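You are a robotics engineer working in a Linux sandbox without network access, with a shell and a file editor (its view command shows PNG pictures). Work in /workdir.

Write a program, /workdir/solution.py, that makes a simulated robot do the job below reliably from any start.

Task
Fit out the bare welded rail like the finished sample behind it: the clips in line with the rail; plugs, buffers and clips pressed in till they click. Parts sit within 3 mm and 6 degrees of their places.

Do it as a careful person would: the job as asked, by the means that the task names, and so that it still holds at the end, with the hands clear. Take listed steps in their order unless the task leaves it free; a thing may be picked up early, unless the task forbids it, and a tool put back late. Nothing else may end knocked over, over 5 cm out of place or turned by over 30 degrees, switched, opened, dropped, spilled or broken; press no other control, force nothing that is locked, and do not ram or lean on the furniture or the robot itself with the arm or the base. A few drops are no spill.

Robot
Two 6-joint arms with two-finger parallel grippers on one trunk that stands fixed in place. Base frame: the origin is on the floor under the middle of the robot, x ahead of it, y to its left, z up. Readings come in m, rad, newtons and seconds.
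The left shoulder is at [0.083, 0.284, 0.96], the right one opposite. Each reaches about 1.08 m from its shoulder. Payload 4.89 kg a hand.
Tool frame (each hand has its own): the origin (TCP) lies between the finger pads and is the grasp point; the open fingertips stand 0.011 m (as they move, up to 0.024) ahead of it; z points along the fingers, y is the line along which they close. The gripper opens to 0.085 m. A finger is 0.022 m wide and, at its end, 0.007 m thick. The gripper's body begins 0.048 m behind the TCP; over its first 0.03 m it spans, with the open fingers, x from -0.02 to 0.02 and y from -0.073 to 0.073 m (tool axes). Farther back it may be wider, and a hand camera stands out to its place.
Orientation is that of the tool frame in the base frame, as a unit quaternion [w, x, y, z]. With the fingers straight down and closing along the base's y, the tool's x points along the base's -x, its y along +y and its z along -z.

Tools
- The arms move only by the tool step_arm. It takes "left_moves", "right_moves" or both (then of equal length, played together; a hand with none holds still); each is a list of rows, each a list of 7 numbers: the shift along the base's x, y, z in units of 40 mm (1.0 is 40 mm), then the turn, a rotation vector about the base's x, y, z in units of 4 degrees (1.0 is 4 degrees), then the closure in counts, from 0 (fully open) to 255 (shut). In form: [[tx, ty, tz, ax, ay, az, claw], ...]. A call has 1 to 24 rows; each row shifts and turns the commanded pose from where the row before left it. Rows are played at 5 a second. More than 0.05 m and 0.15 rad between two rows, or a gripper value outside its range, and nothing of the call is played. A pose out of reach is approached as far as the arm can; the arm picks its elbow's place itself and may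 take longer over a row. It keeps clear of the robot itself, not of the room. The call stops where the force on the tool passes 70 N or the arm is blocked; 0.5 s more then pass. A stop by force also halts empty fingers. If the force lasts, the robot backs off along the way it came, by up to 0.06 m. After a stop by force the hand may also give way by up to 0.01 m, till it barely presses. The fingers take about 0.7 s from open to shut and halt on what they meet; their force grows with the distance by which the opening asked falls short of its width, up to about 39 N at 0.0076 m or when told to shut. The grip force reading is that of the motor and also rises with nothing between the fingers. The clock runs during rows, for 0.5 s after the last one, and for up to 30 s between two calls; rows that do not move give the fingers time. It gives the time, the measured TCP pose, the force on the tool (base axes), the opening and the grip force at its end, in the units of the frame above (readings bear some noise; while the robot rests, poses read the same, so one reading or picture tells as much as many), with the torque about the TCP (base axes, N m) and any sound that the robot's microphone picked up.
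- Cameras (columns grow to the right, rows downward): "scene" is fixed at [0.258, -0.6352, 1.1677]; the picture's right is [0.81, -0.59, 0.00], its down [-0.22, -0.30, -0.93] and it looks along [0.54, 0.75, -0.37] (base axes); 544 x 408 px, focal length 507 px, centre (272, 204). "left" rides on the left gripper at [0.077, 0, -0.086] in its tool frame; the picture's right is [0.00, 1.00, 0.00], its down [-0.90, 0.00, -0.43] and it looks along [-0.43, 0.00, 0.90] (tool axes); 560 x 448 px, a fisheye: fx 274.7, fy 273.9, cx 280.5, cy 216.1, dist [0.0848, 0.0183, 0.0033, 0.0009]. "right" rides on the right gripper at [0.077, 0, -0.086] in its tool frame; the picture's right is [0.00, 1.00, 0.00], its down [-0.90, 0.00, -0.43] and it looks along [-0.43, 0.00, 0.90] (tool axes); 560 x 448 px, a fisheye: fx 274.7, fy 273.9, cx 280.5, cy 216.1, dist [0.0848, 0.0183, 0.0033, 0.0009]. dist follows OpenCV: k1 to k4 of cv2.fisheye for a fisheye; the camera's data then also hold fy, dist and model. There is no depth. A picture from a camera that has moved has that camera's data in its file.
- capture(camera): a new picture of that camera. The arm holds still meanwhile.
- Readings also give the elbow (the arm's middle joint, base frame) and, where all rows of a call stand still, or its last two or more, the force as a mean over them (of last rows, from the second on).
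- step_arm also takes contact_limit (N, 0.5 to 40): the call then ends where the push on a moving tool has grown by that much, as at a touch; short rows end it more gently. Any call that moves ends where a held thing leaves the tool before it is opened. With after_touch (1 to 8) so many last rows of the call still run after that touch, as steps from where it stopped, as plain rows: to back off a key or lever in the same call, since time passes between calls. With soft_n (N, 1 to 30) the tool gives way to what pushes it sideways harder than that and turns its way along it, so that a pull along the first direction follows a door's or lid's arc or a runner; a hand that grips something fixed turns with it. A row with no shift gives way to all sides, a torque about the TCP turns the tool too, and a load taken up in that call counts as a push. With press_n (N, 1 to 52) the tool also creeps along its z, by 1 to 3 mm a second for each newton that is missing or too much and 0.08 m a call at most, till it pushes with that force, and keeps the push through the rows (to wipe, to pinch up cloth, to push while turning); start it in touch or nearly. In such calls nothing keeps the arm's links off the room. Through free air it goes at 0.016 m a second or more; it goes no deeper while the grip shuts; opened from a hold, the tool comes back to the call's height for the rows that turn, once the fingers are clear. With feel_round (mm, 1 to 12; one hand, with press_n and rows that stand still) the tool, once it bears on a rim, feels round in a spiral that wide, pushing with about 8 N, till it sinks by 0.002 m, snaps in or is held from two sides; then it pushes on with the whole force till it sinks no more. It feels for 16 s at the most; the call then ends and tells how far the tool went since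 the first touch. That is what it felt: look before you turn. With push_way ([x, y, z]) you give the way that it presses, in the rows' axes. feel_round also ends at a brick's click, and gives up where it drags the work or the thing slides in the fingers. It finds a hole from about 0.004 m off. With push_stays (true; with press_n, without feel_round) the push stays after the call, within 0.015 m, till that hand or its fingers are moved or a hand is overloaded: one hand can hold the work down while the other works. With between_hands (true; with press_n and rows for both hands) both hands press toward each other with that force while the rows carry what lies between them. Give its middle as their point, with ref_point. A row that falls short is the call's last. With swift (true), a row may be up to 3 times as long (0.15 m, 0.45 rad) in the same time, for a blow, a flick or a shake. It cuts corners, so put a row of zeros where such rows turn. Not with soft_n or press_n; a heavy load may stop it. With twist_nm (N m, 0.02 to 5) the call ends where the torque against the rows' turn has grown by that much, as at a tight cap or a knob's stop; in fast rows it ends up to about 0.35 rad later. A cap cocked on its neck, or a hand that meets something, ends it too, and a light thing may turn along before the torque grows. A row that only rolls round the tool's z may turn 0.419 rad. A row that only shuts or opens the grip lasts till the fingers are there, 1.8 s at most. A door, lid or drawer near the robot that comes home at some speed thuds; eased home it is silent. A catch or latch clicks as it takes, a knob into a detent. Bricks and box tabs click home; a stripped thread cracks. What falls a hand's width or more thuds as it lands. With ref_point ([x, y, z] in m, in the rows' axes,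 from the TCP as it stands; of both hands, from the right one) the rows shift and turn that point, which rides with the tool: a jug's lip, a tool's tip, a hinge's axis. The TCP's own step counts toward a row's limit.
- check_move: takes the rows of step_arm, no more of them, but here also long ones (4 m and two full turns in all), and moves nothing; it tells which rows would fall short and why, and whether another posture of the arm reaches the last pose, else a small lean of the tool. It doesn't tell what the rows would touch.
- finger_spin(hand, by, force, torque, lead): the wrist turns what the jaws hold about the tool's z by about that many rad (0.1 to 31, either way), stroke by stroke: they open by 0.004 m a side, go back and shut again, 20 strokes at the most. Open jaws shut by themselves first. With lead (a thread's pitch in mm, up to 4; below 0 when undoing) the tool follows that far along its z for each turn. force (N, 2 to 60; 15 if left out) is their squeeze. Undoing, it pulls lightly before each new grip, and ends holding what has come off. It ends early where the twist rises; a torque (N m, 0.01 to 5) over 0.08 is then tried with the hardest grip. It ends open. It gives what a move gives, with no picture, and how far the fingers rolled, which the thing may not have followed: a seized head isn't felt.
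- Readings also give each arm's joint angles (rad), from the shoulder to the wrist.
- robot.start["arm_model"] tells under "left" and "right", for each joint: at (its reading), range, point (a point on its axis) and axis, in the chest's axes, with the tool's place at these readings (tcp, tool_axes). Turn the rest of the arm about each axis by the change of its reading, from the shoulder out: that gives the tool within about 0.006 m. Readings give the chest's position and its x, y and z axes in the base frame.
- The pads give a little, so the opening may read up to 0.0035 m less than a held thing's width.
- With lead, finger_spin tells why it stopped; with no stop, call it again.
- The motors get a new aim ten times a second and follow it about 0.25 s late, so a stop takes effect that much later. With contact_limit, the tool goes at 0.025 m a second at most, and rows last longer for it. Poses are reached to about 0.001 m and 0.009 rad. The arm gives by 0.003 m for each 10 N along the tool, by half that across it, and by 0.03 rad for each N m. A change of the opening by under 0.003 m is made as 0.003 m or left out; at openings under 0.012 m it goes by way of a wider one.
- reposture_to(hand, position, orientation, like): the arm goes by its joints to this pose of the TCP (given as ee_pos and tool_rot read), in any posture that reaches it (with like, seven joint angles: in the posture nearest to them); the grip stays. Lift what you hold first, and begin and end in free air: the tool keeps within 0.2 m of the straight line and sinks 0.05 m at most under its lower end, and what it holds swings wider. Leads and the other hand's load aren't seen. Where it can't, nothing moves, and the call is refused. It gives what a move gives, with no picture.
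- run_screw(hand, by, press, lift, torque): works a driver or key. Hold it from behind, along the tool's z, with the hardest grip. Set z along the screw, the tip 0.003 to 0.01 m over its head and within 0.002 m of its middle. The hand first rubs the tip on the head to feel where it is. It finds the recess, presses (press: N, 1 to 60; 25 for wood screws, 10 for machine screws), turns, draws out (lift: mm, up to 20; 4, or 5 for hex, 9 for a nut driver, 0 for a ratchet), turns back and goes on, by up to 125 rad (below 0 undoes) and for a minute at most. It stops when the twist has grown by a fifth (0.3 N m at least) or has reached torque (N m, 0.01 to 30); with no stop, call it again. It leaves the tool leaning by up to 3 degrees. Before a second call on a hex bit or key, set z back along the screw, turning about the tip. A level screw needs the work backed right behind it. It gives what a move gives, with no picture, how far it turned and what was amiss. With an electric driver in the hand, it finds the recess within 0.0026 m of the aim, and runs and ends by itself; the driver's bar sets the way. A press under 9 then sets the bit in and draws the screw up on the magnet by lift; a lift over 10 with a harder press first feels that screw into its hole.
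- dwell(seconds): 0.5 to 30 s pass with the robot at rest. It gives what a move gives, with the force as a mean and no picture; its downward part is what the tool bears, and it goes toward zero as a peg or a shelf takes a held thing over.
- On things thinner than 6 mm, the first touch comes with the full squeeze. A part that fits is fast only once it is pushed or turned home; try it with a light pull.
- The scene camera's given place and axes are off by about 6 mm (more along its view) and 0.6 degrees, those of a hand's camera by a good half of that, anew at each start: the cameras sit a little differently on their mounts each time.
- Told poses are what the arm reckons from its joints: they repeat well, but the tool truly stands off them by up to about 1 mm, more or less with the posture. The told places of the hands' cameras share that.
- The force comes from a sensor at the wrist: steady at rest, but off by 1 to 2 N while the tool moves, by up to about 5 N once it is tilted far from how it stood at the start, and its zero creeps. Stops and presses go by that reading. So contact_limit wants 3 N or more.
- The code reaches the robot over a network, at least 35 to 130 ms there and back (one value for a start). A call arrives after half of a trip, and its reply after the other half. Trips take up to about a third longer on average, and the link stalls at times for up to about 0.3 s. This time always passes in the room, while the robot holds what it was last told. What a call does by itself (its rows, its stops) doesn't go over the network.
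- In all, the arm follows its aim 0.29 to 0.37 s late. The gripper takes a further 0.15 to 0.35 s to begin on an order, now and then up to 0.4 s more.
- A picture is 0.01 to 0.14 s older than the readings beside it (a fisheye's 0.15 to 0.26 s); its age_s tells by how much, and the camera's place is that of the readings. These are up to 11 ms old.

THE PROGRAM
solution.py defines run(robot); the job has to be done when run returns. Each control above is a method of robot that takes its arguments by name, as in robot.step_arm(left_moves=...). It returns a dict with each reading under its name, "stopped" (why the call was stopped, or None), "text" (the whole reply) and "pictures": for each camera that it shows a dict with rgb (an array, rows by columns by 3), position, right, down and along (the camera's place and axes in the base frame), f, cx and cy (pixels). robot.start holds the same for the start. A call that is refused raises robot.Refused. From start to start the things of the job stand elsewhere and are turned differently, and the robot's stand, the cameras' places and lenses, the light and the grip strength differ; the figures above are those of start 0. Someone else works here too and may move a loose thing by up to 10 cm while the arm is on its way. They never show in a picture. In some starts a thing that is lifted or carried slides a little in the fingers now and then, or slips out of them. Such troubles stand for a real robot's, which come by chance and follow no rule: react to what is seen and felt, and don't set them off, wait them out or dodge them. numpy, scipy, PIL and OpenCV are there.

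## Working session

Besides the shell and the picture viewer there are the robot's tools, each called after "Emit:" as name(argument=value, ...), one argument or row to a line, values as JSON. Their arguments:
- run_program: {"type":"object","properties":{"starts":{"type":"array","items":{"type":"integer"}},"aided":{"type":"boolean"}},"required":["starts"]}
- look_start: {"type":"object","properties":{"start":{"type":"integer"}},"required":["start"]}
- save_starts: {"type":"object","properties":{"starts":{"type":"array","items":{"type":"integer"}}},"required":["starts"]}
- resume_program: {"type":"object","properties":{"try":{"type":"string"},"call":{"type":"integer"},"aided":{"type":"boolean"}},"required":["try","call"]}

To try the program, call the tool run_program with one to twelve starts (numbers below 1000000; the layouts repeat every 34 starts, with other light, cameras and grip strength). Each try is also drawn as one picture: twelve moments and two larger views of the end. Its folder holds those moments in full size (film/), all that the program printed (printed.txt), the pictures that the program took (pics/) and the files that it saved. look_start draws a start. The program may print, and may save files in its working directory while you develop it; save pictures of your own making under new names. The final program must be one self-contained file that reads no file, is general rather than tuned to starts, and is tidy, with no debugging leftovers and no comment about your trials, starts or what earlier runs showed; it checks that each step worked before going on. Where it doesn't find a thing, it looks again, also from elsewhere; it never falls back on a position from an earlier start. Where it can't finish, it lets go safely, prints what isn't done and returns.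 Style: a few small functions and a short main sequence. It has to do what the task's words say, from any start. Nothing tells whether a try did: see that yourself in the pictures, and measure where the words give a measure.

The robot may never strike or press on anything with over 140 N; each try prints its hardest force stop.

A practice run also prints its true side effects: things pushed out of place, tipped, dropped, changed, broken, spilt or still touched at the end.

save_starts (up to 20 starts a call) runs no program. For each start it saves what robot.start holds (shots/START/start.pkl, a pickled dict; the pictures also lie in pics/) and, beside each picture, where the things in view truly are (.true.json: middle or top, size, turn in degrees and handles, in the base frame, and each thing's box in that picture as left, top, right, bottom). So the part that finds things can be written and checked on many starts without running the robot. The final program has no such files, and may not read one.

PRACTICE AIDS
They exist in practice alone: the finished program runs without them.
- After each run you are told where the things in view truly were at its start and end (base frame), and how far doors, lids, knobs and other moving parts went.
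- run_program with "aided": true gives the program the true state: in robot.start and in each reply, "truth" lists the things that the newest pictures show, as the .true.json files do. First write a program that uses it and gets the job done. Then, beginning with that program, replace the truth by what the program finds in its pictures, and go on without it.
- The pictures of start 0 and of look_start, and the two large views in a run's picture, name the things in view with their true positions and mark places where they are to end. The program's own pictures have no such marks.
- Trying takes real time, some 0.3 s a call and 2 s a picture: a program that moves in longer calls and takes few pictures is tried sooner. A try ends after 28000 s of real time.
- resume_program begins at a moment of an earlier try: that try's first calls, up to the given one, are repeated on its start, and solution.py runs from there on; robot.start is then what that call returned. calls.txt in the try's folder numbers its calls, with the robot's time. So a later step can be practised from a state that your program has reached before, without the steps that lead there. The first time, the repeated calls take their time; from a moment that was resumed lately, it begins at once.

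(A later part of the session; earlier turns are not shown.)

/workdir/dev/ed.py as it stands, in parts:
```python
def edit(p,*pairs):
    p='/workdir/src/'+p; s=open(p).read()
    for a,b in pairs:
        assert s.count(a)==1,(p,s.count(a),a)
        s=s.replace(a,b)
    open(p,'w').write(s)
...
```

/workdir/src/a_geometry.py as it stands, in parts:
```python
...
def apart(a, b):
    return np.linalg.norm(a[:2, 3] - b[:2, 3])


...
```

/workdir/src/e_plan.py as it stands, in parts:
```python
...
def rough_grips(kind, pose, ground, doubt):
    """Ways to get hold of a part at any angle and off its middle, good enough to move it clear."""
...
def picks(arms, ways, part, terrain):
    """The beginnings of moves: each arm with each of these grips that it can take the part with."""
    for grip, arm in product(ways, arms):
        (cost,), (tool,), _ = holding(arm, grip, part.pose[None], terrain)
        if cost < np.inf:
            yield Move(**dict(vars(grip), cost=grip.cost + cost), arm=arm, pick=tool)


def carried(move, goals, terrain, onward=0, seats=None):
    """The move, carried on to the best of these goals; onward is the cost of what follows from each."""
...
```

```bash
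cd /workdir; cat src/e_plan.py
```

```text
# ---------------------------------------------------------------- planning

LEANS = np.array([0, 12, -12, 24, -24, 37, -37, 45, -45, 53, -53]) * DEG
SLACK = 10 * MM      # how much wider than a part the fingers stand before and after holding it


@dataclass
class Grip:
    """A way to hold a part."""
    kind: Kind
    hold: np.ndarray             # the part's pose in the tool frame
    width: float
    cost: float
    least: float                 # the narrowest opening that counts as holding it


@dataclass
class Move(Grip):
    """A grip with which an arm takes a part and brings it to a seat or, with no seat, to a free spot."""
    arm: Arm = None
    pick: np.ndarray = None      # the tool's pose at the beginning
    goal: np.ndarray = None      # the part's pose at the end
    short: float = 0.0           # how far above the goal the fingers have to stop
    seat: Seat = None


def cheapest(moves):
    return min((move for move in moves if move and move.cost < np.inf), key=lambda move: move.cost, default=None)


def pinch(spot, depth, width, azimuth, lean):
    """Tool pose with the pads centred on a spot and their lowest corner some depth below it."""
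    way, slope = -1 if lean < 0 else 1, np.tan(abs(lean)) + 1e-9
    middle = (min(depth / slope, 0.022 / np.cos(lean) - depth * slope) - depth * slope) / 2
    corner = spot - depth * UP - way * middle * heading(azimuth)
    return tool_pose(corner, azimuth, lean) @ frame([-way * 0.011, 0, -fingertip(width)])


def hover(pose, rise=0.07):
    """A pose above a working pose from which the camera sees the work past the fingertips."""
    return frame(rise * (UP - (pose[2, 0] > 0) * pose[:3, 2] * [1.3, 1.3, 0])) @ pose


def repeats(poses, earlier):
    """For each pose, how many of the earlier ones are much like it."""
    return sum((abs(poses - old)[:, :3] < [0.3, 0.3, 0.3, 0.03]).all((1, 2)) for old in earlier)


def strain(arm, poses, opening, terrain):
    """How awkward it is to work at each tool pose; infinite where it is out of reach or something is in the way."""
    joints, in_reach, housings = arm.posture(poses)
    _, _, elbow, pitch, _, roll = joints.T
    points = apply(poses, hand_points(round(opening, 3)))
    free = (terrain.clearance(points, terrain.tight) > 0.5 * MM) & (terrain.clearance(housings, terrain.wide) > 0.07)
    cramped = terrain.clearance(points, terrain.roomy) < 0.5 * MM
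    cost = (cramped + 2 * repeats(poses, arm.failed_at) + 1 + poses[:, 2, 2]
            + 3 * np.maximum(0, 0.9 - elbow) + np.maximum(0, -0.4 - pitch) + 0.03 * roll ** 2
            + 3 * np.maximum(0, abs(roll) - 2.7) + 0.1 * abs(poses - arm.pose()).max((1, 2)))
    return np.where(free & in_reach & arm.posture(lifted(poses, 0.08))[1], cost, np.inf)


def grips(kind, pose, ground):
    """The ways to hold a part squarely where it lies."""
    floor = pose[2, 3] if pose[2, 2] > 0.9 else ground
    axes = [axis for axis in range(3) if abs(pose[2, axis]) < 0.1 and (axis != 1 or kind is CLIP)]
    for axis, way, lean in product(axes, (1,) if abs(pose[2, 2]) > 0.9 else (1, -1), LEANS):
        width = kind.high[axis] - kind.low[axis]
        spot = apply(pose, (kind.middle[2] if axis == 2 else kind.grip) * UP)
        depth = min(spot[2] - floor - 2 * MM, 10 * MM)
        tool = pinch(spot, depth, width, bearing(way * pose[:3, axis]) - np.pi / 2, lean)
        yield Grip(kind, np.linalg.inv(tool) @ pose, width, 1.5 * (axis > 0), width - 3 * MM)


def rough_grips(kind, pose, ground, doubt):
    """Ways to get hold of a part at any angle and off its middle, good enough to move it clear."""
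    head = apply(pose, kind.grip * UP)
    for azimuth, lean, off in product(np.arange(0, 360, 15) * DEG, LEANS[[0, 3, 5]], (0, 6 * MM, -6 * MM)):
        side = heading(azimuth + np.pi / 2)
        span = (apply(pose, kind.points) - head) @ side
        spot = head + side * (span.min() + span.max()) / 2 + off * heading(azimuth)
        tool = pinch(spot, min(spot[2] - ground - 2 * MM, 9 * MM), np.ptp(span), azimuth, lean)
        yield Grip(kind, np.linalg.inv(tool) @ pose, np.ptp(span) + doubt, 3 + 100 * (np.ptp(span) + abs(off)), 7 * MM)


def holding(arm, grip, poses, terrain, leeway=MM):
    """For each pose of a part: the cost of holding it there, the tool's pose, and how far short of it to stop."""
    tools = poses[:, None] @ grip.kind.spins @ np.linalg.inv(grip.hold)
    costs, shorts = np.full(tools.shape[:2], np.inf), np.zeros(tools.shape[:2])
    usable = (abs(tools[..., 2, 1]) < 0.1) & (tools[..., 2, 2] < -np.cos(54 * DEG))
    usable[usable] = arm.posture(tools[usable])[1]
    if usable.any():
        points = np.vstack([hand_points(round(grip.width + extra, 3)) for extra in (0, SLACK)])
        short = np.maximum(0, 1.5 * MM - terrain.clearance(apply(tools[usable], points), terrain.tight))
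        cost = strain(arm, lifted(tools[usable], short), grip.width + SLACK, terrain) + 60 * short
        costs[usable], shorts[usable] = np.where(short < leeway, cost, np.inf), short
    best = np.arange(len(poses)), costs.argmin(1)
    return costs[best], tools[best], shorts[best]


def picks(arms, ways, part, terrain):
    """The beginnings of moves: each arm with each of these grips that it can take the part with."""
    for grip, arm in product(ways, arms):
        (cost,), (tool,), _ = holding(arm, grip, part.pose[None], terrain)
        if cost < np.inf:
            yield Move(**dict(vars(grip), cost=grip.cost + cost), arm=arm, pick=tool)


def carried(move, goals, terrain, onward=0, seats=None):
    """The move, carried on to the best of these goals; onward is the cost of what follows from each."""
    if not len(goals):
        return None
    leeway = min(-move.kind.low[2] - 5 * MM, 25 * MM) if seats else 10 * MM
    costs, tools, shorts = holding(move.arm, move, goals, terrain, leeway)
    best = np.argmin(costs + onward)
    return replace(move, cost=move.cost + (costs + onward)[best], hold=np.linalg.inv(tools[best]) @ goals[best],
                   goal=goals[best], short=shorts[best], seat=seats and seats[best])


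def free_spots(bench, terrain):
    """Places on the table before the rail with room round them, the handiest first."""
    spots = box(range(640, 900, 40), range(-400, 401, 40), [TABLE / MM])
    rings = lathe((25, 0), (50, 0))
    spots = spots[[bench.on_table(spot + rings) for spot in spots] & (terrain.height(spots, terrain.wide) < TABLE + MM)]
    return spots[np.argsort(np.linalg.norm((spots - [0.76, 0, TABLE]) * [1, 0.5, 1], axis=1))]


def stopovers(arms, part, spots, seats, targets, terrain):
    """Ever more poses in which to set a part down on its way to these seats, with the cost of going on from each."""
    kind, goals, onward = part.kind, np.empty((0, 4, 4)), np.empty(0)
    for rest in [rest for rest in kind.rests[:2] if rest[2, 2] > -0.3] + [frame(axes=part.pose[:3, :3])]:
        rest = resting(kind, rest, TABLE)
        yaws = range(0, 90 if abs(rest[2, 2]) > 0.9 else 360, 30)
        poses = np.array([frame(spot * [1, 1, 0]) @ turn(yaw * DEG * UP) @ rest for spot in spots for yaw in yaws])
        costs = np.full(len(poses), np.inf)
        for grip, arm in product(grips(kind, rest, TABLE), arms):
            move = Move(**vars(grip), arm=arm)
            last = cheapest([carried(move, targets, terrain, seats=seats), carried(move, goals, terrain, onward)])
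            if last:
                costs = np.minimum(costs, 1 + last.cost + holding(arm, grip, poses, terrain)[0])
        ranked = np.argsort(costs.reshape(len(spots), -1), 0, 'stable') * len(yaws) + np.arange(len(yaws))
        best = [i for i in ranked.flat[:100] if costs[i] < np.inf]
        goals, onward = np.vstack([goals, poses[best]]), np.append(onward, costs[best])
        if part.pose[2, 2] < -0.9 and abs(rest[2, 2]) < 0.9:      # turned a little too little, it falls into this rest
            tipped = [resting(kind, spun(pose, 17 * DEG * unit(np.cross(UP, pose[:3, 2]))), TABLE) for pose in poses]
            goals, onward = np.vstack([goals, np.array(tipped)[best]]), np.append(onward, costs[best] + 1)
        yield goals, onward


def plan(bench, arms, part, seats):
    """The best move that gets a part to one of these seats, or a step nearer to one; None if there is none."""
    terrain = Terrain(bench.known(but=part))
    ground = terrain.height(part.middle(), terrain.tight)
    ground = ground if ground < apply(part.pose, part.kind.points)[:, 2].min() + 12 * MM else TABLE
    targets = np.array([bench.seat_pose(seat) for seat in seats])
    doubt = 16 * MM * bench.on_rail(part)
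    moves = [] if doubt else list(picks(arms, grips(part.kind, part.pose, ground), part, terrain))
    best = cheapest(carried(move, targets, terrain, seats=seats) for move in moves)
    spots = [] if best and best.cost < 4 else free_spots(bench, terrain)[:40]
    if not len(spots):
        return best
    for goals, onward in stopovers(arms, part, spots, seats, targets, terrain):
        best = cheapest([best, *(carried(move, goals, terrain, onward) for move in moves)])
        if best:
            return best
    rough = picks(arms, rough_grips(part.kind, part.pose, ground, doubt), part, terrain)
    return cheapest(carried(move, goals, terrain, onward) for move in sorted(rough, key=lambda move: move.cost)[:12])


def easiest(arms, poses, costs):
    """The arm and the pose with the lowest of the costs, given per arm; None if all are infinite."""
    which, best = np.unravel_index(np.argmin(costs), (len(arms), len(poses)))
    return (arms[which], poses[best]) if costs[which][best] < np.inf else None


def press_pose(arms, kind, seat_pose, terrain):
    """Arm and tool pose that put the shut fingertips on the top of a seated part."""
    top = apply(seat_pose, kind.high[2] * UP)
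    poses = np.array([pinch(top, 0, 0, bearing(spin[:3, 1]), lean) for spin in seat_pose @ kind.spins for lean in LEANS])
    best = easiest(arms, poses, [strain(arm, poses, 0, terrain) + 0.2 * abs(poses - arm.pose()).max((1, 2)) for arm in arms])
    if not best:
        raise Trouble(f'no room to press the {kind.name}')
    return best


def viewpoint(arms, target, terrain, slant, used):
    """Arm and tool pose that show a target from about this slant; rather not one that was used before."""
    for distance in (0.27, 0.37, 0.5, 0.7):
        ways = np.array(list(product(range(-180, 180, 30), range(-36, 61, 12)))) * DEG
        poses = np.array([frame(-distance * tool_pose(target, azimuth, tilt)[:3, 2])
                          @ tool_pose(target, azimuth, tilt - 12 * DEG) @ frame(-CAMERA_PLACE) for azimuth, tilt in ways])
        roomy = terrain.clearance(apply(poses, hand_points(OPEN)), terrain.wide) > 0.02
        costs = np.where(roomy, 2 * abs(abs(ways[:, 1]) - slant) + 2 * repeats(poses, used), np.inf)
        best = easiest(arms, poses, [costs + strain(arm, poses, OPEN, terrain) for arm in arms])
        if best:
            return best
    raise Trouble('no way to look there')
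```

```bash
cd /workdir; cat src/f_job.py src/z_debug.py dev/x_drop.py dev/build.py
```

```text
# ---------------------------------------------------------------- the job

PECKS = sorted(([i * 1.4 + j % 2 * 0.7, j * 1.2] for i in range(-3, 4) for j in range(-2, 3)),
               key=lambda p: np.hypot(p[0], 1.6 * p[1]))[:27]
SEARCH = [(0.95, 0.2), (0.95, -0.2), (0.75, 0), (0.75, 0.35), (0.75, -0.35), (1.05, 0), (1.0, 0.4), (1.0, -0.4)]


class Job:
    def __init__(self, robot):
        self.robot, self.bench = robot, Bench()
        readings = dict(robot.start)
        self.arms = [Arm(robot, name, readings) for name in ('left', 'right')]
        self.held, self.aims, self.looked = None, [], []
        self.searches = self.troubles = 0

    # -- getting about and looking

    def go(self, arm, pose):
        """Move one arm, with the other one out of its way."""
        terrain = Terrain(self.bench.known())
        for other in self.arms:
            if other is not arm:
                self.park(other)
        while terrain.clearance(apply(pose, hand_points(round(arm.opening(), 3))), terrain.tight) < 0:
            pose = lifted(pose, 0.015)
        arm.travel(pose, terrain, apply(self.held.hold, self.held.kind.points) if self.held else np.empty((0, 3)))

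    def park(self, arm):
        home = tool_pose([0.5, 0.5 * arm.side, 1.05], 0, 0)
        if apart(arm.pose(), home) > 0.02:
            arm.travel(home, Terrain(self.bench.known()), np.empty((0, 3)))

    def look(self, target, slant=0.0):
        """Look at a place, from somewhere new each time."""
        arm, pose = viewpoint(self.arms, target, Terrain(self.bench.known()), slant, self.looked)
        self.looked.append(pose)
        arm.claw = claw_for(OPEN)
        self.go(arm, pose)
        view = arm.view()
        self.bench.observe(view)
        return view

    def survey(self):
        """Look over the whole table with both hands, and calibrate their cameras on the way."""
        far, near = [], []
        for arm in self.arms:
            shots = []
            arm.grip(OPEN)
            for x, z, lean in ((0.68, 1.06, 40 * DEG), (0.70, 1.00, 12 * DEG)):
                self.go(arm, tool_pose([x, 0.18 * arm.side, z], 0, lean))
                shots.append(arm.shot())
            pictures = [self.robot.start['pictures'][arm.name]] + [shot[0] for shot in shots]
            brightest = dict(pictures[1], rgb=np.max([picture['rgb'] for picture in pictures], 0))
            arm.mount = calibrate(View(brightest, *shots[0][1:], np.eye(4)), OPEN)
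            far.append(View(*shots[0], arm.mount))
            near.append(View(*shots[1], arm.mount))
        self.bench.views = far + near
        self.bench.observe(*self.bench.views)

    def search(self):
        """Look at the next of some places on the rail and all over the table."""
        places = list(apply(self.bench.one(RAIL).pose, np.array([*MOUTHS, 0 * UP]))) if self.bench.seats else []
        places += [np.array([x, y, TABLE]) for x, y in SEARCH]
        if self.searches >= 2 * len(places):
            raise Stuck('the search found nothing more')
        self.searches += 1
        self.look(places[(self.searches - 1) % len(places)])

    def check_rail(self):
        """Place the rail by its holes, and see which of them are still open."""
        open_holes = len(HOLES) - sum(seat.filled and seat.hole is not None for seat in self.bench.seats)
        view = self.look(self.bench.one(RAIL).pose[:3, 3], 25 * DEG)
        rail = self.bench.one(RAIL)
        seen = self.bench.sight_rail(view) if rail else set()
        if not rail or len(seen) < open_holes - (3 if self.bench.seats else 1):
            raise Trouble('the holes of the rail are not to be seen')
        self.bench.check_bushes(view)
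        note('sighted', seen=seen, bench=self.bench)  #D
        rail.seen_from = 0

    def read_seats(self):
        """The seats, with the kind of part that the sample has in each."""
        views, stand = self.bench.views, self.bench.one(STAND)
        for _ in range(4):
            kinds = next(filter(None, (read_sample(view, stand) for view in views)), None)
            if kinds:
                self.bench.seats = [Seat(PLUG, mouth) for mouth in MOUTHS]
                self.bench.seats += [Seat(kind, HOLES[i] * X, i) for i, kind in enumerate(kinds)]
                note('surveyed', bench=self.bench)  #D
                return
            views = [self.look(apply(stand.pose, 0.045 * UP), 55 * DEG)]
        raise Stuck('the sample cannot be read')

    # -- handling the parts

    def inspect(self, part, move, seats):
        """Look closely at a part from over its pick pose, and plan again by what that shows."""
        for _ in range(3):
            arm, planned = move.arm, move.pick
            self.aims, arm.claw = [(arm, planned)], claw_for(move.width + SLACK)
            self.go(arm, hover(planned))
            view = arm.view()
            self.bench.observe(view)
            if not self.bench.confirm(view, part):
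                self.bench.forget(part)
                raise Trouble(f'the {part.kind.name} is no longer where it was')
            note('hover', part=part, arm=arm)  #D
            move = plan(self.bench, self.arms, part, seats)
            if not move:
                raise Trouble(f'no way to take the {part.kind.name}')
            if move.arm is arm and np.abs(move.pick - planned).max() < 0.35 and apart(move.pick, planned) < 0.02:
                break
        note('move', move=move)  #D
        return move

    def grasp(self, move):
        arm = move.arm
        self.aims, arm.claw = [(arm, move.pick)], claw_for(move.width + SLACK)
        self.go(arm, lifted(move.pick, 0.025))
        down = arm.follow([move.pick], 0.005, contact_limit=12) or gap(arm.pose(), move.pick)[0][2] > -2 * MM
        if down:
            arm.settle(move.pick)
            off = apply(np.linalg.inv(arm.pose()), move.pick[:3, 3])
            move.hold = frame(off * [1, 0, 1]) @ move.hold
            arm.grip(0)
        note('gripped', arm=arm, move=move)  #D
        if not down or not move.least < arm.opening() < move.width + 2 * MM:
            raise Trouble(f'missed the {move.kind.name}')

    def take(self, part, move):
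        try:
            self.grasp(move)
        finally:
            self.bench.forget(part)
        self.held = move
        move.arm.shift(0.02 * UP, 2)
        self.check_hold()

    def still_held(self):
        return self.held and self.held.arm.opening() > self.held.least - 2 * MM

    def check_hold(self):
        if not self.still_held():
            raise Trouble(f'the {self.held.kind.name} has slipped out of the fingers')

    def let_go(self, move):
        self.held = None
        move.arm.grip(move.width + SLACK)
        move.arm.shift((0, 0, 0), 2)
        move.arm.shift(0.04 * UP, 3)

    def set_down(self, tool):
        """Lower the held part to this tool pose, or till it touches, and leave it there."""
        arm = self.held.arm
        self.aims.append((arm, tool))
        self.go(arm, lifted(tool, 0.02))
        self.check_hold()
        arm.follow([tool], 0.004, contact_limit=5)
        self.let_go(self.held)

    def move_aside(self, move):
        self.set_down(lifted(move.goal @ np.linalg.inv(move.hold), move.short + 0.5 * MM))
        self.bench.things.append(Thing(move.kind, move.goal))

    def insert(self, move):
        """Carry the held part to its seat, feel it into the hole and press it home if the grip allows."""
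        arm, seat, rail, stem = move.arm, move.seat, self.bench.one(RAIL), -move.kind.low[2]
        on_rail = np.linalg.inv(rail.pose) @ move.goal
        self.aims.append((arm, move.goal @ np.linalg.inv(move.hold)))
        self.go(arm, hover(lifted(move.goal @ np.linalg.inv(move.hold), stem), 0.055))
        self.check_hold()
        view = arm.view()
        if bare_share(view, rail) > 0.25:
            raise Trouble('the rail has moved')
        seen = self.bench.sight_rail(view)
        note('sighted', arm=arm, seen=seen, bench=self.bench, move=move)  #D
        seated, clicks = rail.pose @ on_rail @ np.linalg.inv(move.hold), arm.clicks
        self.go(arm, lifted(seated, stem + 0.035))
        seat.tries += 1
        if not arm.follow([lifted(seated, stem + 6 * MM)], 0.005, contact_limit=8):
            raise Trouble(f'the {seat.kind.name} was stopped on the way down')
        if not self.peck(seated, stem, max(move.short, 0.5 * MM if seat.kind is BUSH else 2.5 * MM)):
            raise Trouble(f'the {seat.kind.name} does not go into its hole')
        seat.filled = True
        if seat.kind is BUSH:
            seat.done = arm.pose()[2, 3] - seated[2, 3] < move.short + 3 * MM
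        elif move.short < 0.5 * MM:
            seat.done = self.press(arm, clicks)
        self.let_go(move)

    def peck(self, seated, stem, stop):
        """Lower the held part's stem at points round the aim till it sinks in."""
        arm, side, top = self.held.arm, seated[:3, 1], stem + 3.5 * MM
        for along, across in PECKS:
            aim = frame((along * np.cross(side, UP) + across * side) * MM + top * UP) @ seated
            arm.follow([aim], 0.01, rest=1)
            arm.settle(aim)
            arm.shift((stop - top) * UP, int((top - stop) / (3 * MM)) + 1, contact_limit=8)
            self.check_hold()
            height = arm.pose()[2, 3] - seated[2, 3]
            note('peck', arm=arm, at=(along, across), depth=stem - height, aim=aim)  #D
            if height < stem - 3.8 * MM:
                return True
            arm.shift(max(0, top - height) * UP)
        return False

    def press(self, arm, clicks):
        """Push straight down, harder step by step, till a further click is heard; then ease off."""
        rest = arm.force()
        for _ in range(16):
            load = arm.force() - rest
            if arm.clicks > clicks or load[2] > 52 or not arm.shift(load * [0.25, 0.25, 0] * MM - 4 * MM * UP, 2):
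                break
        note('pressed', arm=arm, load=arm.force() - rest, click=arm.clicks > clicks)  #D
        for _ in range(5):
            load = arm.force() - rest
            if load[2] > 7:
                arm.shift(0.45 * MM * load, 2)
        return arm.clicks > clicks

    def press_home(self, seat):
        """Press a part that stands loose in its hole; if that fails, it has to be found anew."""
        seat.tries += 1
        pose, terrain = self.bench.seat_pose(seat), Terrain(self.bench.known(but=seat))
        clip = Thing(CLIP, lifted(pose, 2 * MM))
        move = seat.kind is CLIP and seat.tries < 4 and cheapest(
            picks(self.arms, grips(CLIP, clip.pose, TABLE), clip, terrain))
        try:
            seat.done = self.press_held(move) if move else self.press_top(seat.kind, pose, terrain)
        finally:
            seat.filled = seat.done
        if not seat.done:
            raise Trouble(f'the {seat.kind.name} has not gone home')

    def press_held(self, move):
        """Press a clip held by its ends, which keeps it in line with the rail."""
        clicks = move.arm.clicks
        self.grasp(move)
        home = self.press(move.arm, clicks)
        self.let_go(move)
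        return home

    def press_top(self, kind, pose, terrain):
        """Press with the shut fingertips. A bush has no click: it is home if it is felt at the right height."""
        arm, tool = press_pose(self.arms, kind, pose, terrain)
        self.aims, arm.claw, clicks = [(arm, tool)], claw_for(0), arm.clicks
        self.go(arm, lifted(tool, 0.018))
        arm.settle(lifted(tool, 0.018))
        touched = not arm.shift(-0.027 * UP, 9, contact_limit=6)
        note('touch', arm=arm, height=arm.pose()[2, 3] - tool[2, 3], tool=tool)  #D
        home = touched and (abs(arm.pose()[2, 3] - tool[2, 3]) < 3 * MM if kind is BUSH else self.press(arm, clicks))
        arm.shift(0.04 * UP, 3)
        return home

    def fit_next(self, todo):
        """Bring a part to its seat or a step nearer, strays on the rail first; False if none can be taken."""
        for parts in (list(filter(self.bench.on_rail, self.bench.things)), *map(self.bench.all, PARTS)):
            seats = {part: [seat for seat in todo if seat.kind is part.kind] for part in parts}
            moves = {part: plan(self.bench, self.arms, part, seats[part]) for part in parts if seats[part]}
            part = min(filter(moves.get, moves), key=lambda part: moves[part].cost, default=None)
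            if part:
                move = self.inspect(part, moves[part], seats[part])
                self.take(part, move)
                self.insert(move) if move.seat else self.move_aside(move)
                return True
        return False

    # -- the sequence

    def todo(self):
        return [seat for seat in self.bench.seats if not seat.done and seat.tries < 8]

    def step(self):
        """Do the next thing that is due; False once a last look shows nothing left to do."""
        bench, todo, self.aims = self.bench, self.todo(), []
        if self.troubles > 20:
            raise Stuck('too much has gone wrong')
        if not bench.views:
            self.survey()
        elif not (bench.one(RAIL) and bench.one(STAND)):
            self.search()
        elif bench.one(RAIL).seen_from > 0:
            self.check_rail()
        elif not bench.seats:
            self.read_seats()
        elif not todo:
            self.check_rail()
            return bool(self.todo())
        elif any(seat.filled for seat in todo):
            self.press_home(next(seat for seat in todo if seat.filled))
        elif bench.missing() and self.searches < 4 or not self.fit_next(todo):
            self.search()
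        return True

    def recover(self):
        """After trouble: shun the poses tried, put back what is held, draw clear and look at the place."""
        for arm, pose in self.aims if self.still_held() or not self.held else ():
            arm.failed_at.append(pose)
        with suppress(Trouble):
            if self.still_held():
                self.held.arm.shift(0.02 * UP, 2)
                self.set_down(lifted(self.held.pick, MM))
        self.held, self.searches, self.troubles = None, 0, self.troubles + 1
        for rail in self.bench.all(RAIL):
            rail.seen_from = np.inf
        for arm in self.arms:
            if arm.pose()[2, 3] < 0.95:
                arm.grip(min(OPEN, arm.opening() + SLACK))
                arm.shift(0.05 * UP, 3)
                self.look(arm.pose()[:3, 3] * [1, 1, 0] + TABLE * UP)

    def finish(self):
        """Take both hands clear and tell what isn't done."""
        for arm in self.arms:
            with suppress(Trouble):
                self.park(arm)
        left = [seat.kind.name for seat in self.bench.seats if not seat.done] if self.bench.seats else ['everything']
        print('Not done: ' + ', '.join(left) if left else 'The rail is fitted out like the sample.')


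def run(robot):
    job = Job(robot)
    for _ in range(120):
        try:
            if not job.step():
                break
        except Trouble as trouble:
            print('Trouble:', trouble)
            with suppress(Trouble):
                job.recover()
        except Stuck as reason:
            print('Giving up:', reason)
            break
    job.finish()


import pickle, time, traceback
SURVEY_ONLY = False
_LOG, _STATE = [], dict(truth=None, read=None, calls=0, t0=time.process_time())
_NAME = {'plug': 'tube plug', 'bush': 'collar bush', 'buffer': 'rubber buffer', 'clip': 'cable clip', 'rail': 'welded rail'}
np.set_printoptions(suppress=True, precision=1, linewidth=200)


def _err(kind, pose):
    c = [k for k in _STATE['truth'] or [] if k['name'] == _NAME.get(kind.name, kind.name)]
    if not c:
        return ''
    m = apply(pose, kind.middle)
    k = min(c, key=lambda k: np.linalg.norm(m - k['centre']))
    return f"err {(m - k['centre']) * 1000} y{k['yaw']:.0f} t{k['tilt']}"


def _al(p):
    return f"az {np.degrees(bearing(p[:3, 1])) - 90:.0f} lean {np.degrees(np.arcsin(-p[2, 0])):.0f}"


def _say(s):
    open('trace.txt', 'a').write(s + '\n')


_print = print


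def print(*a):
    _say(' '.join(map(str, a))); _print(f"[{_STATE['calls']}]", ' '.join(map(str, a))[:900 if 'Traceback' in str(a[0]) else 70])


def note(tag, **k):
    r, a = _STATE['read'], k.get('arm')
    s = ''
    if tag == 'hover':
        p = k['part']; s = f"{p.kind.name} {p.middle() * 1000} tilt {np.degrees(np.arccos(p.pose[2, 2])):.0f} x {np.degrees(bearing(p.pose[:3, 0])):.0f} {_err(p.kind, p.pose)}"
    elif tag == 'move':
        m = k['move']; s = f"{m.arm.name} cost {m.cost:.1f} pick {_al(m.pick)} -> {m.seat and m.seat.place * 1000} {m.goal[:2, 3] * 1000} {_al(m.goal @ np.linalg.inv(m.hold))} short {m.short * 1000:.1f}"
    elif tag == 'gripped':
        s = f"w {a.opening() * 1000:.1f} off {gap(k['move'].pick, a.pose())[0] * 1000} f {a.force()}"
    elif tag == 'sighted':
        p = k['bench'].one(RAIL).pose; s = f"{sorted(k['seen'])} {p[:3, 3] * 1000} {np.degrees(bearing(p[:3, 0])):.1f} {_err(RAIL, p)}"
        if 'move' in k: s += ' HELD ' + _err(k['move'].kind, a.pose() @ k['move'].hold)
    elif tag == 'peck':
        s = f"{np.array(k['at'])} depth {k['depth'] * 1000:.1f} off {gap(k['aim'], a.pose())[0][:2] * 1000} f {a.force()} tq {np.array(r[a.name + '_ft_torque']) * 100}"
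    elif tag == 'pressed':
        s = f"{k['load']} click {k['click']}"
    elif tag == 'touch':
        s = f"{a.name} {_al(k['tool'])} height {k['height'] * 1000:.1f}"
    elif tag == 'surveyed':
        b = k['bench']; s = ' '.join(t.kind.name for t in b.things) + ' | ' + ' '.join(f"{x.kind.name}{x.hole}" for x in b.seats)
    else:
        s = ' '.join(f'{n}={v}' for n, v in k.items() if n != 'arm')
    _LOG.append(dict(cam=None, tag=tag, text=s, move=k.get('move') and dict(hold=k['move'].hold.copy(), width=k['move'].width, kind=k['move'].kind.name)))
    _say(f"[{_STATE['calls']} {r['time']:.0f}s] {tag} {s}")


class _Proxy:
    def __init__(self, robot):
        self.robot, self.start, self.Refused = robot, robot.start, robot.Refused
        _STATE['read'] = {k: v for k, v in robot.start.items() if k not in ('pictures', 'arm_model')}
        for h in ('left', 'right'):
            if h in robot.start.get('pictures', {}):
                _LOG.append(dict(cam=h, tag='start', pic=robot.start['pictures'][h], truth=robot.start.get('truth'), read=_STATE['read']))

    def step_arm(self, **k):
        r = self.robot.step_arm(**k); _STATE['calls'] += 1
        _STATE['read'] = {n: v for n, v in r.items() if n != 'pictures'}
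        if r['stopped'] and 'contact_limit' not in k or r.get('heard') not in (None, 'snap'):
            _say(f"[{_STATE['calls']} {r['time']:.0f}s] STOP/HEARD {r['stopped']} {r.get('heard')}")
        return r

    def capture(self, camera):
        r = self.robot.capture(camera=camera); _STATE['calls'] += 1; _STATE['truth'] = r.get('truth')
        _LOG.append(dict(cam=camera, tag=str(_STATE['calls']), pic=r['pictures'][camera], truth=r.get('truth'), read=_STATE['read']))
        return r


_run = run


def run(robot):
    try:
        _run(_Proxy(robot))
    except Exception:
        print(traceback.format_exc()[-900:])
    finally:
        pickle.dump(_LOG, open('log.pkl', 'wb'))
        print(f"END t={_STATE['read']['time']:.0f} cpu={time.process_time() - _STATE['t0']:.0f}")


_ins, _step, _D = Job.insert, _Proxy.step_arm, dict(armed=False, rng=None, n=0)


def _insert(self, move):
    if _D['rng'] is None:
        _D['rng'] = np.random.default_rng(int(self.robot.start['pictures']['left']['rgb'].sum()))
    g = _D['rng']
    if _D['n'] < 5 and g.random() < (0.6 if move.kind in (CLIP, PLUG) else 0.35):
        _D['n'] += 1
        mode = g.choice(['path', 'path', 'path', 'hover', 'near'])
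        _say(f'DROP {move.kind.name} {mode}')
        arm, stem = move.arm, -move.kind.low[2]
        seated = move.goal @ np.linalg.inv(move.hold)
        _D.update(armed=mode == 'path', arm=arm, width=move.width)
        self.go(arm, hover(lifted(seated, stem), 0.055))
        if mode == 'near':
            _D['armed'] = True
            self.go(arm, lifted(seated, stem + 0.012))
        arm.grip(move.width + 0.012); arm.shift((0, 0, 0), 2); arm.grip(0)
        raise Trouble(f'test drop {move.kind.name}')
    _ins(self, move)


def _step_arm(self, **k):
    key = _D['armed'] and _D['arm'].name + '_moves'
    if key in k:
        _D['armed'] = False
        rows = [list(r) for r in k[key]]
        i = int(_D['rng'].integers(len(rows)))
        rows = rows[:i] + [r[:6] + [claw_for(_D['width'] + 0.012)] for r in (rows[i:] + [[0] * 7] * 3)[:4]]
        _step(self, **{key: rows[:24]})
        return dict(_step(self, **{key: [[0] * 6 + [255]]}), stopped='test drop')
    return _step(self, **k)


Job.insert, _Proxy.step_arm = _insert, _step_arm
import glob,sys
mode=sys.argv[1] if len(sys.argv)>1 else 'debug'
s=''.join(open(f).read() for f in sorted(glob.glob('/workdir/src/[a-y]_*.py')))
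if mode=='final': s=''.join(l for l in s.splitlines(True) if not l.rstrip().endswith('#D'))
else:
    s+=open('/workdir/src/z_debug.py').read()
    if mode=='survey': s=s.replace('SURVEY_ONLY = False','SURVEY_ONLY = True')
    for extra in sys.argv[2:]: s+=open(extra).read()
compile(s,'solution.py','exec'); open('/workdir/solution.py','w').write(s); print(mode,len(s.splitlines()),'lines')
```

```bash
cd /workdir/dev; cat ed.py t9.py; cp -r ../src ../src_v4
```

```text
def edit(p,*pairs):
    p='/workdir/src/'+p; s=open(p).read()
    for a,b in pairs:
        assert s.count(a)==1,(p,s.count(a),a)
        s=s.replace(a,b)
    open(p,'w').write(s)
def between(p,a,b,new):
    p='/workdir/src/'+p; s=open(p).read(); i=s.index(a); j=s.index(b,i) if b else len(s); open(p,'w').write(s[:i]+new+s[j:])
# offline: dropped parts, planning chain
from t7 import *
def overlap(b,part):
    T=Terrain(b.known(but=part)); pts=apply(part.pose,part.kind.points); pts=np.vstack([pts,(pts+pts.mean(0))/2,pts.mean(0)])
    h=T.height(pts,cv2.erode(T.tight,np.ones((3,3)))); return (pts[:,2]-h).min()<-1e-4
def one(seed):
    g=np.random.default_rng(seed); s=int(g.integers(34)); b,arms=world(s); t=time.time()
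    kind=PARTS[seed%4]; part=b.all(kind)[int(g.integers(2))]; seats=[x for x in b.seats if x.kind is kind]
    for k in PARTS[:seed%4]:
        for x in b.seats: x.filled|=x.kind is k
        b.things=[x for x in b.things if x.kind is not k]
    if g.random()<.5:
        seats.pop(int(g.integers(2))).filled=True; b.things=[x for x in b.things if x.kind is not kind or x is part]
    p0=part.pose[:3,3].copy(); rail=b.one(RAIL)
    for _ in range(500):
        p1=b.seat_pose(seats[0])[:3,3]; p=apply(rail.pose,np.array([g.uniform(-.14,.14),g.uniform(-.02,.02),0])); ri=int(g.integers(len(kind.rests)))
        loc=apply(np.linalg.inv(rail.pose),p); ground=.78 if abs(loc[0])<.14 and abs(loc[1])<.022 else TABLE
        part.pose=resting(kind,frame(p*[1,1,0])@turn(g.uniform(0,7)*UP)@kind.rests[ri],ground)
        if kind is PLUG and seed%8==0: part.pose=b.seat_pose(seats[0])@frame([0,0,.007]); break
        if not overlap(b,part): break
    T=Terrain(b.known(but=part)); out=[]; m0=part.middle(); loc=apply(np.linalg.inv(rail.pose),m0); yaw=np.degrees(bearing(part.pose[:3,0]))
    for _ in range(5):
        move=plan(b,arms,part,seats)
        if not move:
            out.append('NOPLAN'); im=np.full((300,300,3),200,np.uint8)
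            for th in sorted(b.known(),key=lambda t:t is part):
                for so in th.solids():
                    cv2.fillConvexPoly(im,cv2.convexHull(((so[:,1::-1]-part.middle()[1::-1])*-1500+150).round().astype(np.int32)),(0,0,255) if th is part else (int(min(255,(so[:,2].max()-.74)*2500)),80,0))
            cv2.putText(im,f'{seed} {kind.name}{ri}',(5,20),0,.6,(0,0,0),1); cv2.imwrite(f'/tmp/np{seed}.png',im); break
        out.append(f"{move.arm.name[0].upper()}{'' if move.seat else '*' if move.least>.01 else '~'}{lean(move.pick):.0f}>{np.degrees(np.arccos(np.clip(move.goal[2,2],-1,1))):.0f}/{move.cost:.1f}")
        if move.seat: break
        pose=move.goal; tl=np.arccos(np.clip(pose[2,2],-1,1)); r=min(kind.rests,key=lambda r:(abs(np.arccos(r[2,2])-tl+.16*(tl<2)*(tl>1.4))))
        dt=np.arccos(r[2,2])-tl
        if abs(dt)>.05: pose=resting(kind,spun(pose,dt*unit(np.cross(UP,pose[:3,2]))),TABLE)
        part.pose=pose
    else: out.append('LOOP')
    return f"{seed} L{s} {kind.name} rest{ri} at {m0*1000} x{yaw:.0f} rail {loc[:2]*1000} {time.time()-t:.0f}s "+' '.join(out)
if __name__=='__main__':
    np.set_printoptions(precision=0)
    cv2.setNumThreads(1); S=range(*map(int,sys.argv[1].split(':'))) if ':' in sys.argv[1] else map(int,sys.argv[1:])
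    with Pool(2) as p:
        for r in p.imap(one,S): print(r,flush=True)
```

```bash
cd /workdir/dev; python3 - <<'E'
from ed import *
edit('e_plan.py',
('''    """Ways to get hold of a part at any angle and off its middle, good enough to move it clear."""
''','''    """Ways to get hold of a part at any angle and off its middle, good enough to move it clear.
    Where its place is in doubt, the fingers come down that much wider apart."""
'''),
('''    rough = picks(arms, rough_grips(part.kind, part.pose, ground, doubt), part, terrain)
    return cheapest(carried(move, goals, terrain, onward) for move in sorted(rough, key=lambda move: move.cost)[:12])
''','''    for room in sorted({doubt, 0}, reverse=True):
        moves = sorted(picks(arms, rough_grips(part.kind, part.pose, ground, room), part, terrain), key=cost_of)
        best = best or cheapest(carried(move, goals, terrain, onward) for move in moves[:12])
    return best
'''),
('''def cheapest(moves):
    return min((move for move in moves if move and move.cost < np.inf), key=lambda move: move.cost, default=None)
''','''def cost_of(move):
    return move.cost


def cheapest(moves):
    return min((move for move in moves if move and move.cost < np.inf), key=cost_of, default=None)
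'''))
E
cd ..; python3 dev/build.py debug; cd dev; export OMP_NUM_THREADS=1 OPENBLAS_NUM_THREADS=1; time python3 t9.py 0:48 | tail -50
```

```text
debug 1486 lines
0 L28 plug rest0 at [ 958. -168.  844.] x-62 rail [170.   0.] 5s R~24>0/8.7 R24>0/0.3
1 L16 clip rest0 at [846. -33. 789.] x170 rail [-95.  18.] 8s R~24>90/7.7 L-37>0/1.0
2 L28 buffer rest1 at [901. -94. 794.] x-70 rail [ 77. -15.] 17s R~24>90/8.7 R-37>0/2.1
3 L27 bush rest0 at [883.  -8. 803.] x105 rail [ 90. -13.] 34s L~24>0/7.2 L37>0/0.5
4 L24 plug rest1 at [ 858. -115.  798.] x-10 rail [ 82. -12.] 6s R~24>73/8.7 R-37>0/1.1
5 L22 clip rest3 at [860.  67. 792.] x154 rail [ 6. -5.] 4s L~24>50/8.2 L24>0/1.9
6 L15 buffer rest1 at [820.  91. 794.] x17 rail [-18.  -9.] 16s L~0>90/7.7 R-37>0/1.1
7 L32 bush rest1 at [911. 129. 790.] x-114 rail [-74.  -2.] 11s L~24>82/10.4 L-37>0/1.3
8 L24 plug rest1 at [845. 137. 819.] x-84 rail [-170.    0.] 6s L~-0>0/8.5 L-0>0/0.1
9 L14 clip rest2 at [ 941. -101.  795.] x7 rail [78.  9.] 6s R~24>180/9.6 R*-53>90/3.3 L-37>0/1.0
10 L26 buffer rest1 at [924.  34. 794.] x-129 rail [90. -8.] 4s L~37>90/10.7 L-37>0/1.1
11 L4 bush rest1 at [856.  72. 790.] x-91 rail [-63.  -1.] 15s R~37>0/8.9 L12>0/0.2
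12 L20 plug rest1 at [ 866. -136.  798.] x92 rail [-87. -10.] 5s R~24>73/8.7 L-24>0/1.0
13 L30 clip rest0 at [920.  41. 789.] x20 rail [92. -7.] 7s L~37>90/8.2 L-37>0/1.0
14 L5 buffer rest2 at [895.   7. 793.] x-10 rail [48.  7.] 21s L~24>107/10.4 L-37>0/2.1
15 L31 bush rest1 at [857.  29. 790.] x59 rail [-32. -25.] 11s R~24>82/10.1 R-37>0/1.2
16 L18 plug rest0 at [935.  -5. 819.] x104 rail [-170.    0.] 6s R~37>0/9.1 R37>0/0.5
17 L25 clip rest2 at [811. -18. 795.] x155 rail [-37. -11.] 6s L~24>180/9.5 L*-53>90/3.3 R-53>0/1.0
18 L30 buffer rest3 at [931. 196. 790.] x-134 rail [-63. -18.] 4s L~13>51/7.4 L-24>0/0.7
19 L20 bush rest1 at [ 886. -108.  790.] x-72 rail [-59. -30.] 11s R~24>82/9.4 R45>0/1.3
20 L30 plug rest0 at [936. 125. 791.] x29 rail [ 6. -4.] 5s L~24>0/8.8 L24>0/0.3
21 L10 clip rest1 at [899. -58. 791.] x33 rail [ 62. -20.] 7s R~24>90/8.9 R-53>0/2.6
22 L26 buffer rest0 at [943.  25. 791.] x-137 rail [97. 11.] 18s L~37>90/8.9 L-37>0/1.1
23 L1 bush rest1 at [912. -88. 790.] x-128 rail [-80. -15.] 13s L~37>82/9.6 L-37>0/1.3
24 L13 plug rest1 at [992. 115. 820.] x-88 rail [-170.    0.] 4s L~37>0/9.5 L45>0/0.7
25 L17 clip rest0 at [1052.  108.  789.] x77 rail [-38. -15.] 3s L~37>90/10.3 L-37>0/1.7
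26 L29 buffer rest1 at [894.   8. 794.] x85 rail [-116.  -16.] 18s NOPLAN
27 L0 bush rest0 at [910. 104. 803.] x62 rail [18. 16.] 33s L~24>0/7.2 L37>0/0.5
28 L22 plug rest0 at [866. 136. 791.] x132 rail [ 74. -19.] 6s L~24>0/8.5 L-0>0/0.1
29 L31 clip rest2 at [819.  15. 795.] x8 rail [ 5. -9.] 7s R~24>180/9.7 R*-53>90/3.4 R-37>0/1.1
30 L3 buffer rest0 at [986. -72. 791.] x-20 rail [51.  7.] 25s R~24>90/11.4 R-37>0/2.1
31 L18 bush rest1 at [906.  76. 790.] x114 rail [-84.  10.] 13s L~22>82/10.4 L-45>0/1.3
32 L29 plug rest1 at [922.  56. 819.] x-103 rail [-170.    0.] 5s L~24>0/8.5 R-0>0/0.1
33 L29 clip rest2 at [ 891. -144.  795.] x75 rail [32. 16.] 18s R~37>90/8.5 R-45>0/1.0
34 L2 buffer rest0 at [880. 105. 791.] x-44 rail [-70.   4.] 20s L~24>90/7.8 L37>0/1.3
35 L3 bush rest1 at [966.  56. 790.] x113 rail [-73. -27.] 9s R~37>82/11.3 L-37>0/2.4
36 L13 plug rest0 at [1002. -160.  791.] x-128 rail [105.   0.] 17s R~37>0/11.4 R37>0/0.5
37 L5 clip rest2 at [880.  33. 795.] x147 rail [22. -8.] 20s R~37>90/8.7 R-53>0/1.0
38 L8 buffer rest3 at [896.  -4. 790.] x-166 rail [92. -1.] 4s L~24>51/7.2 L-24>0/0.4
39 L33 bush rest0 at [ 905. -136.  803.] x-71 rail [89. -3.] 33s R~24>0/7.1 R24>0/0.4
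40 L19 plug rest1 at [948. 266. 819.] x-95 rail [-170.    0.] 5s L~24>0/8.8 L24>0/0.3
41 L22 clip rest1 at [849. -42. 791.] x140 rail [-101.   17.] 7s L~24>90/8.9 L45>0/2.6
42 L3 buffer rest1 at [991.  -9. 794.] x-4 rail [-12.   6.] 16s NOPLAN
43 L17 bush rest1 at [1061.  118.  790.] x124 rail [-51. -10.] 4s L~52>82/16.4 L-37>0/3.5
44 L22 plug rest1 at [874. -34. 798.] x-113 rail [-96.  -9.] 4s R~24>73/8.9 R-37>0/1.1
45 L31 clip rest2 at [750.  -4. 795.] x-47 rail [74. 12.] 6s L~-0>180/9.4 L*-53>90/3.4 L-37>0/1.1
46 L17 buffer rest2 at [1010.  -31.  793.] x-41 rail [107.  -0.] 2s NOPLAN
47 L3 bush rest1 at [ 942. -113.  790.] x62 rail [ 97. -31.] 10s R~14>82/12.5 R-37>0/2.4
real	4m46.564s
user	9m1.230s
sys	0m8.026s
```

```bash
cd /workdir; cp src_v4/e_plan.py src/e_plan.py; python3 dev/build.py debug
```

```text
debug 1479 lines
```

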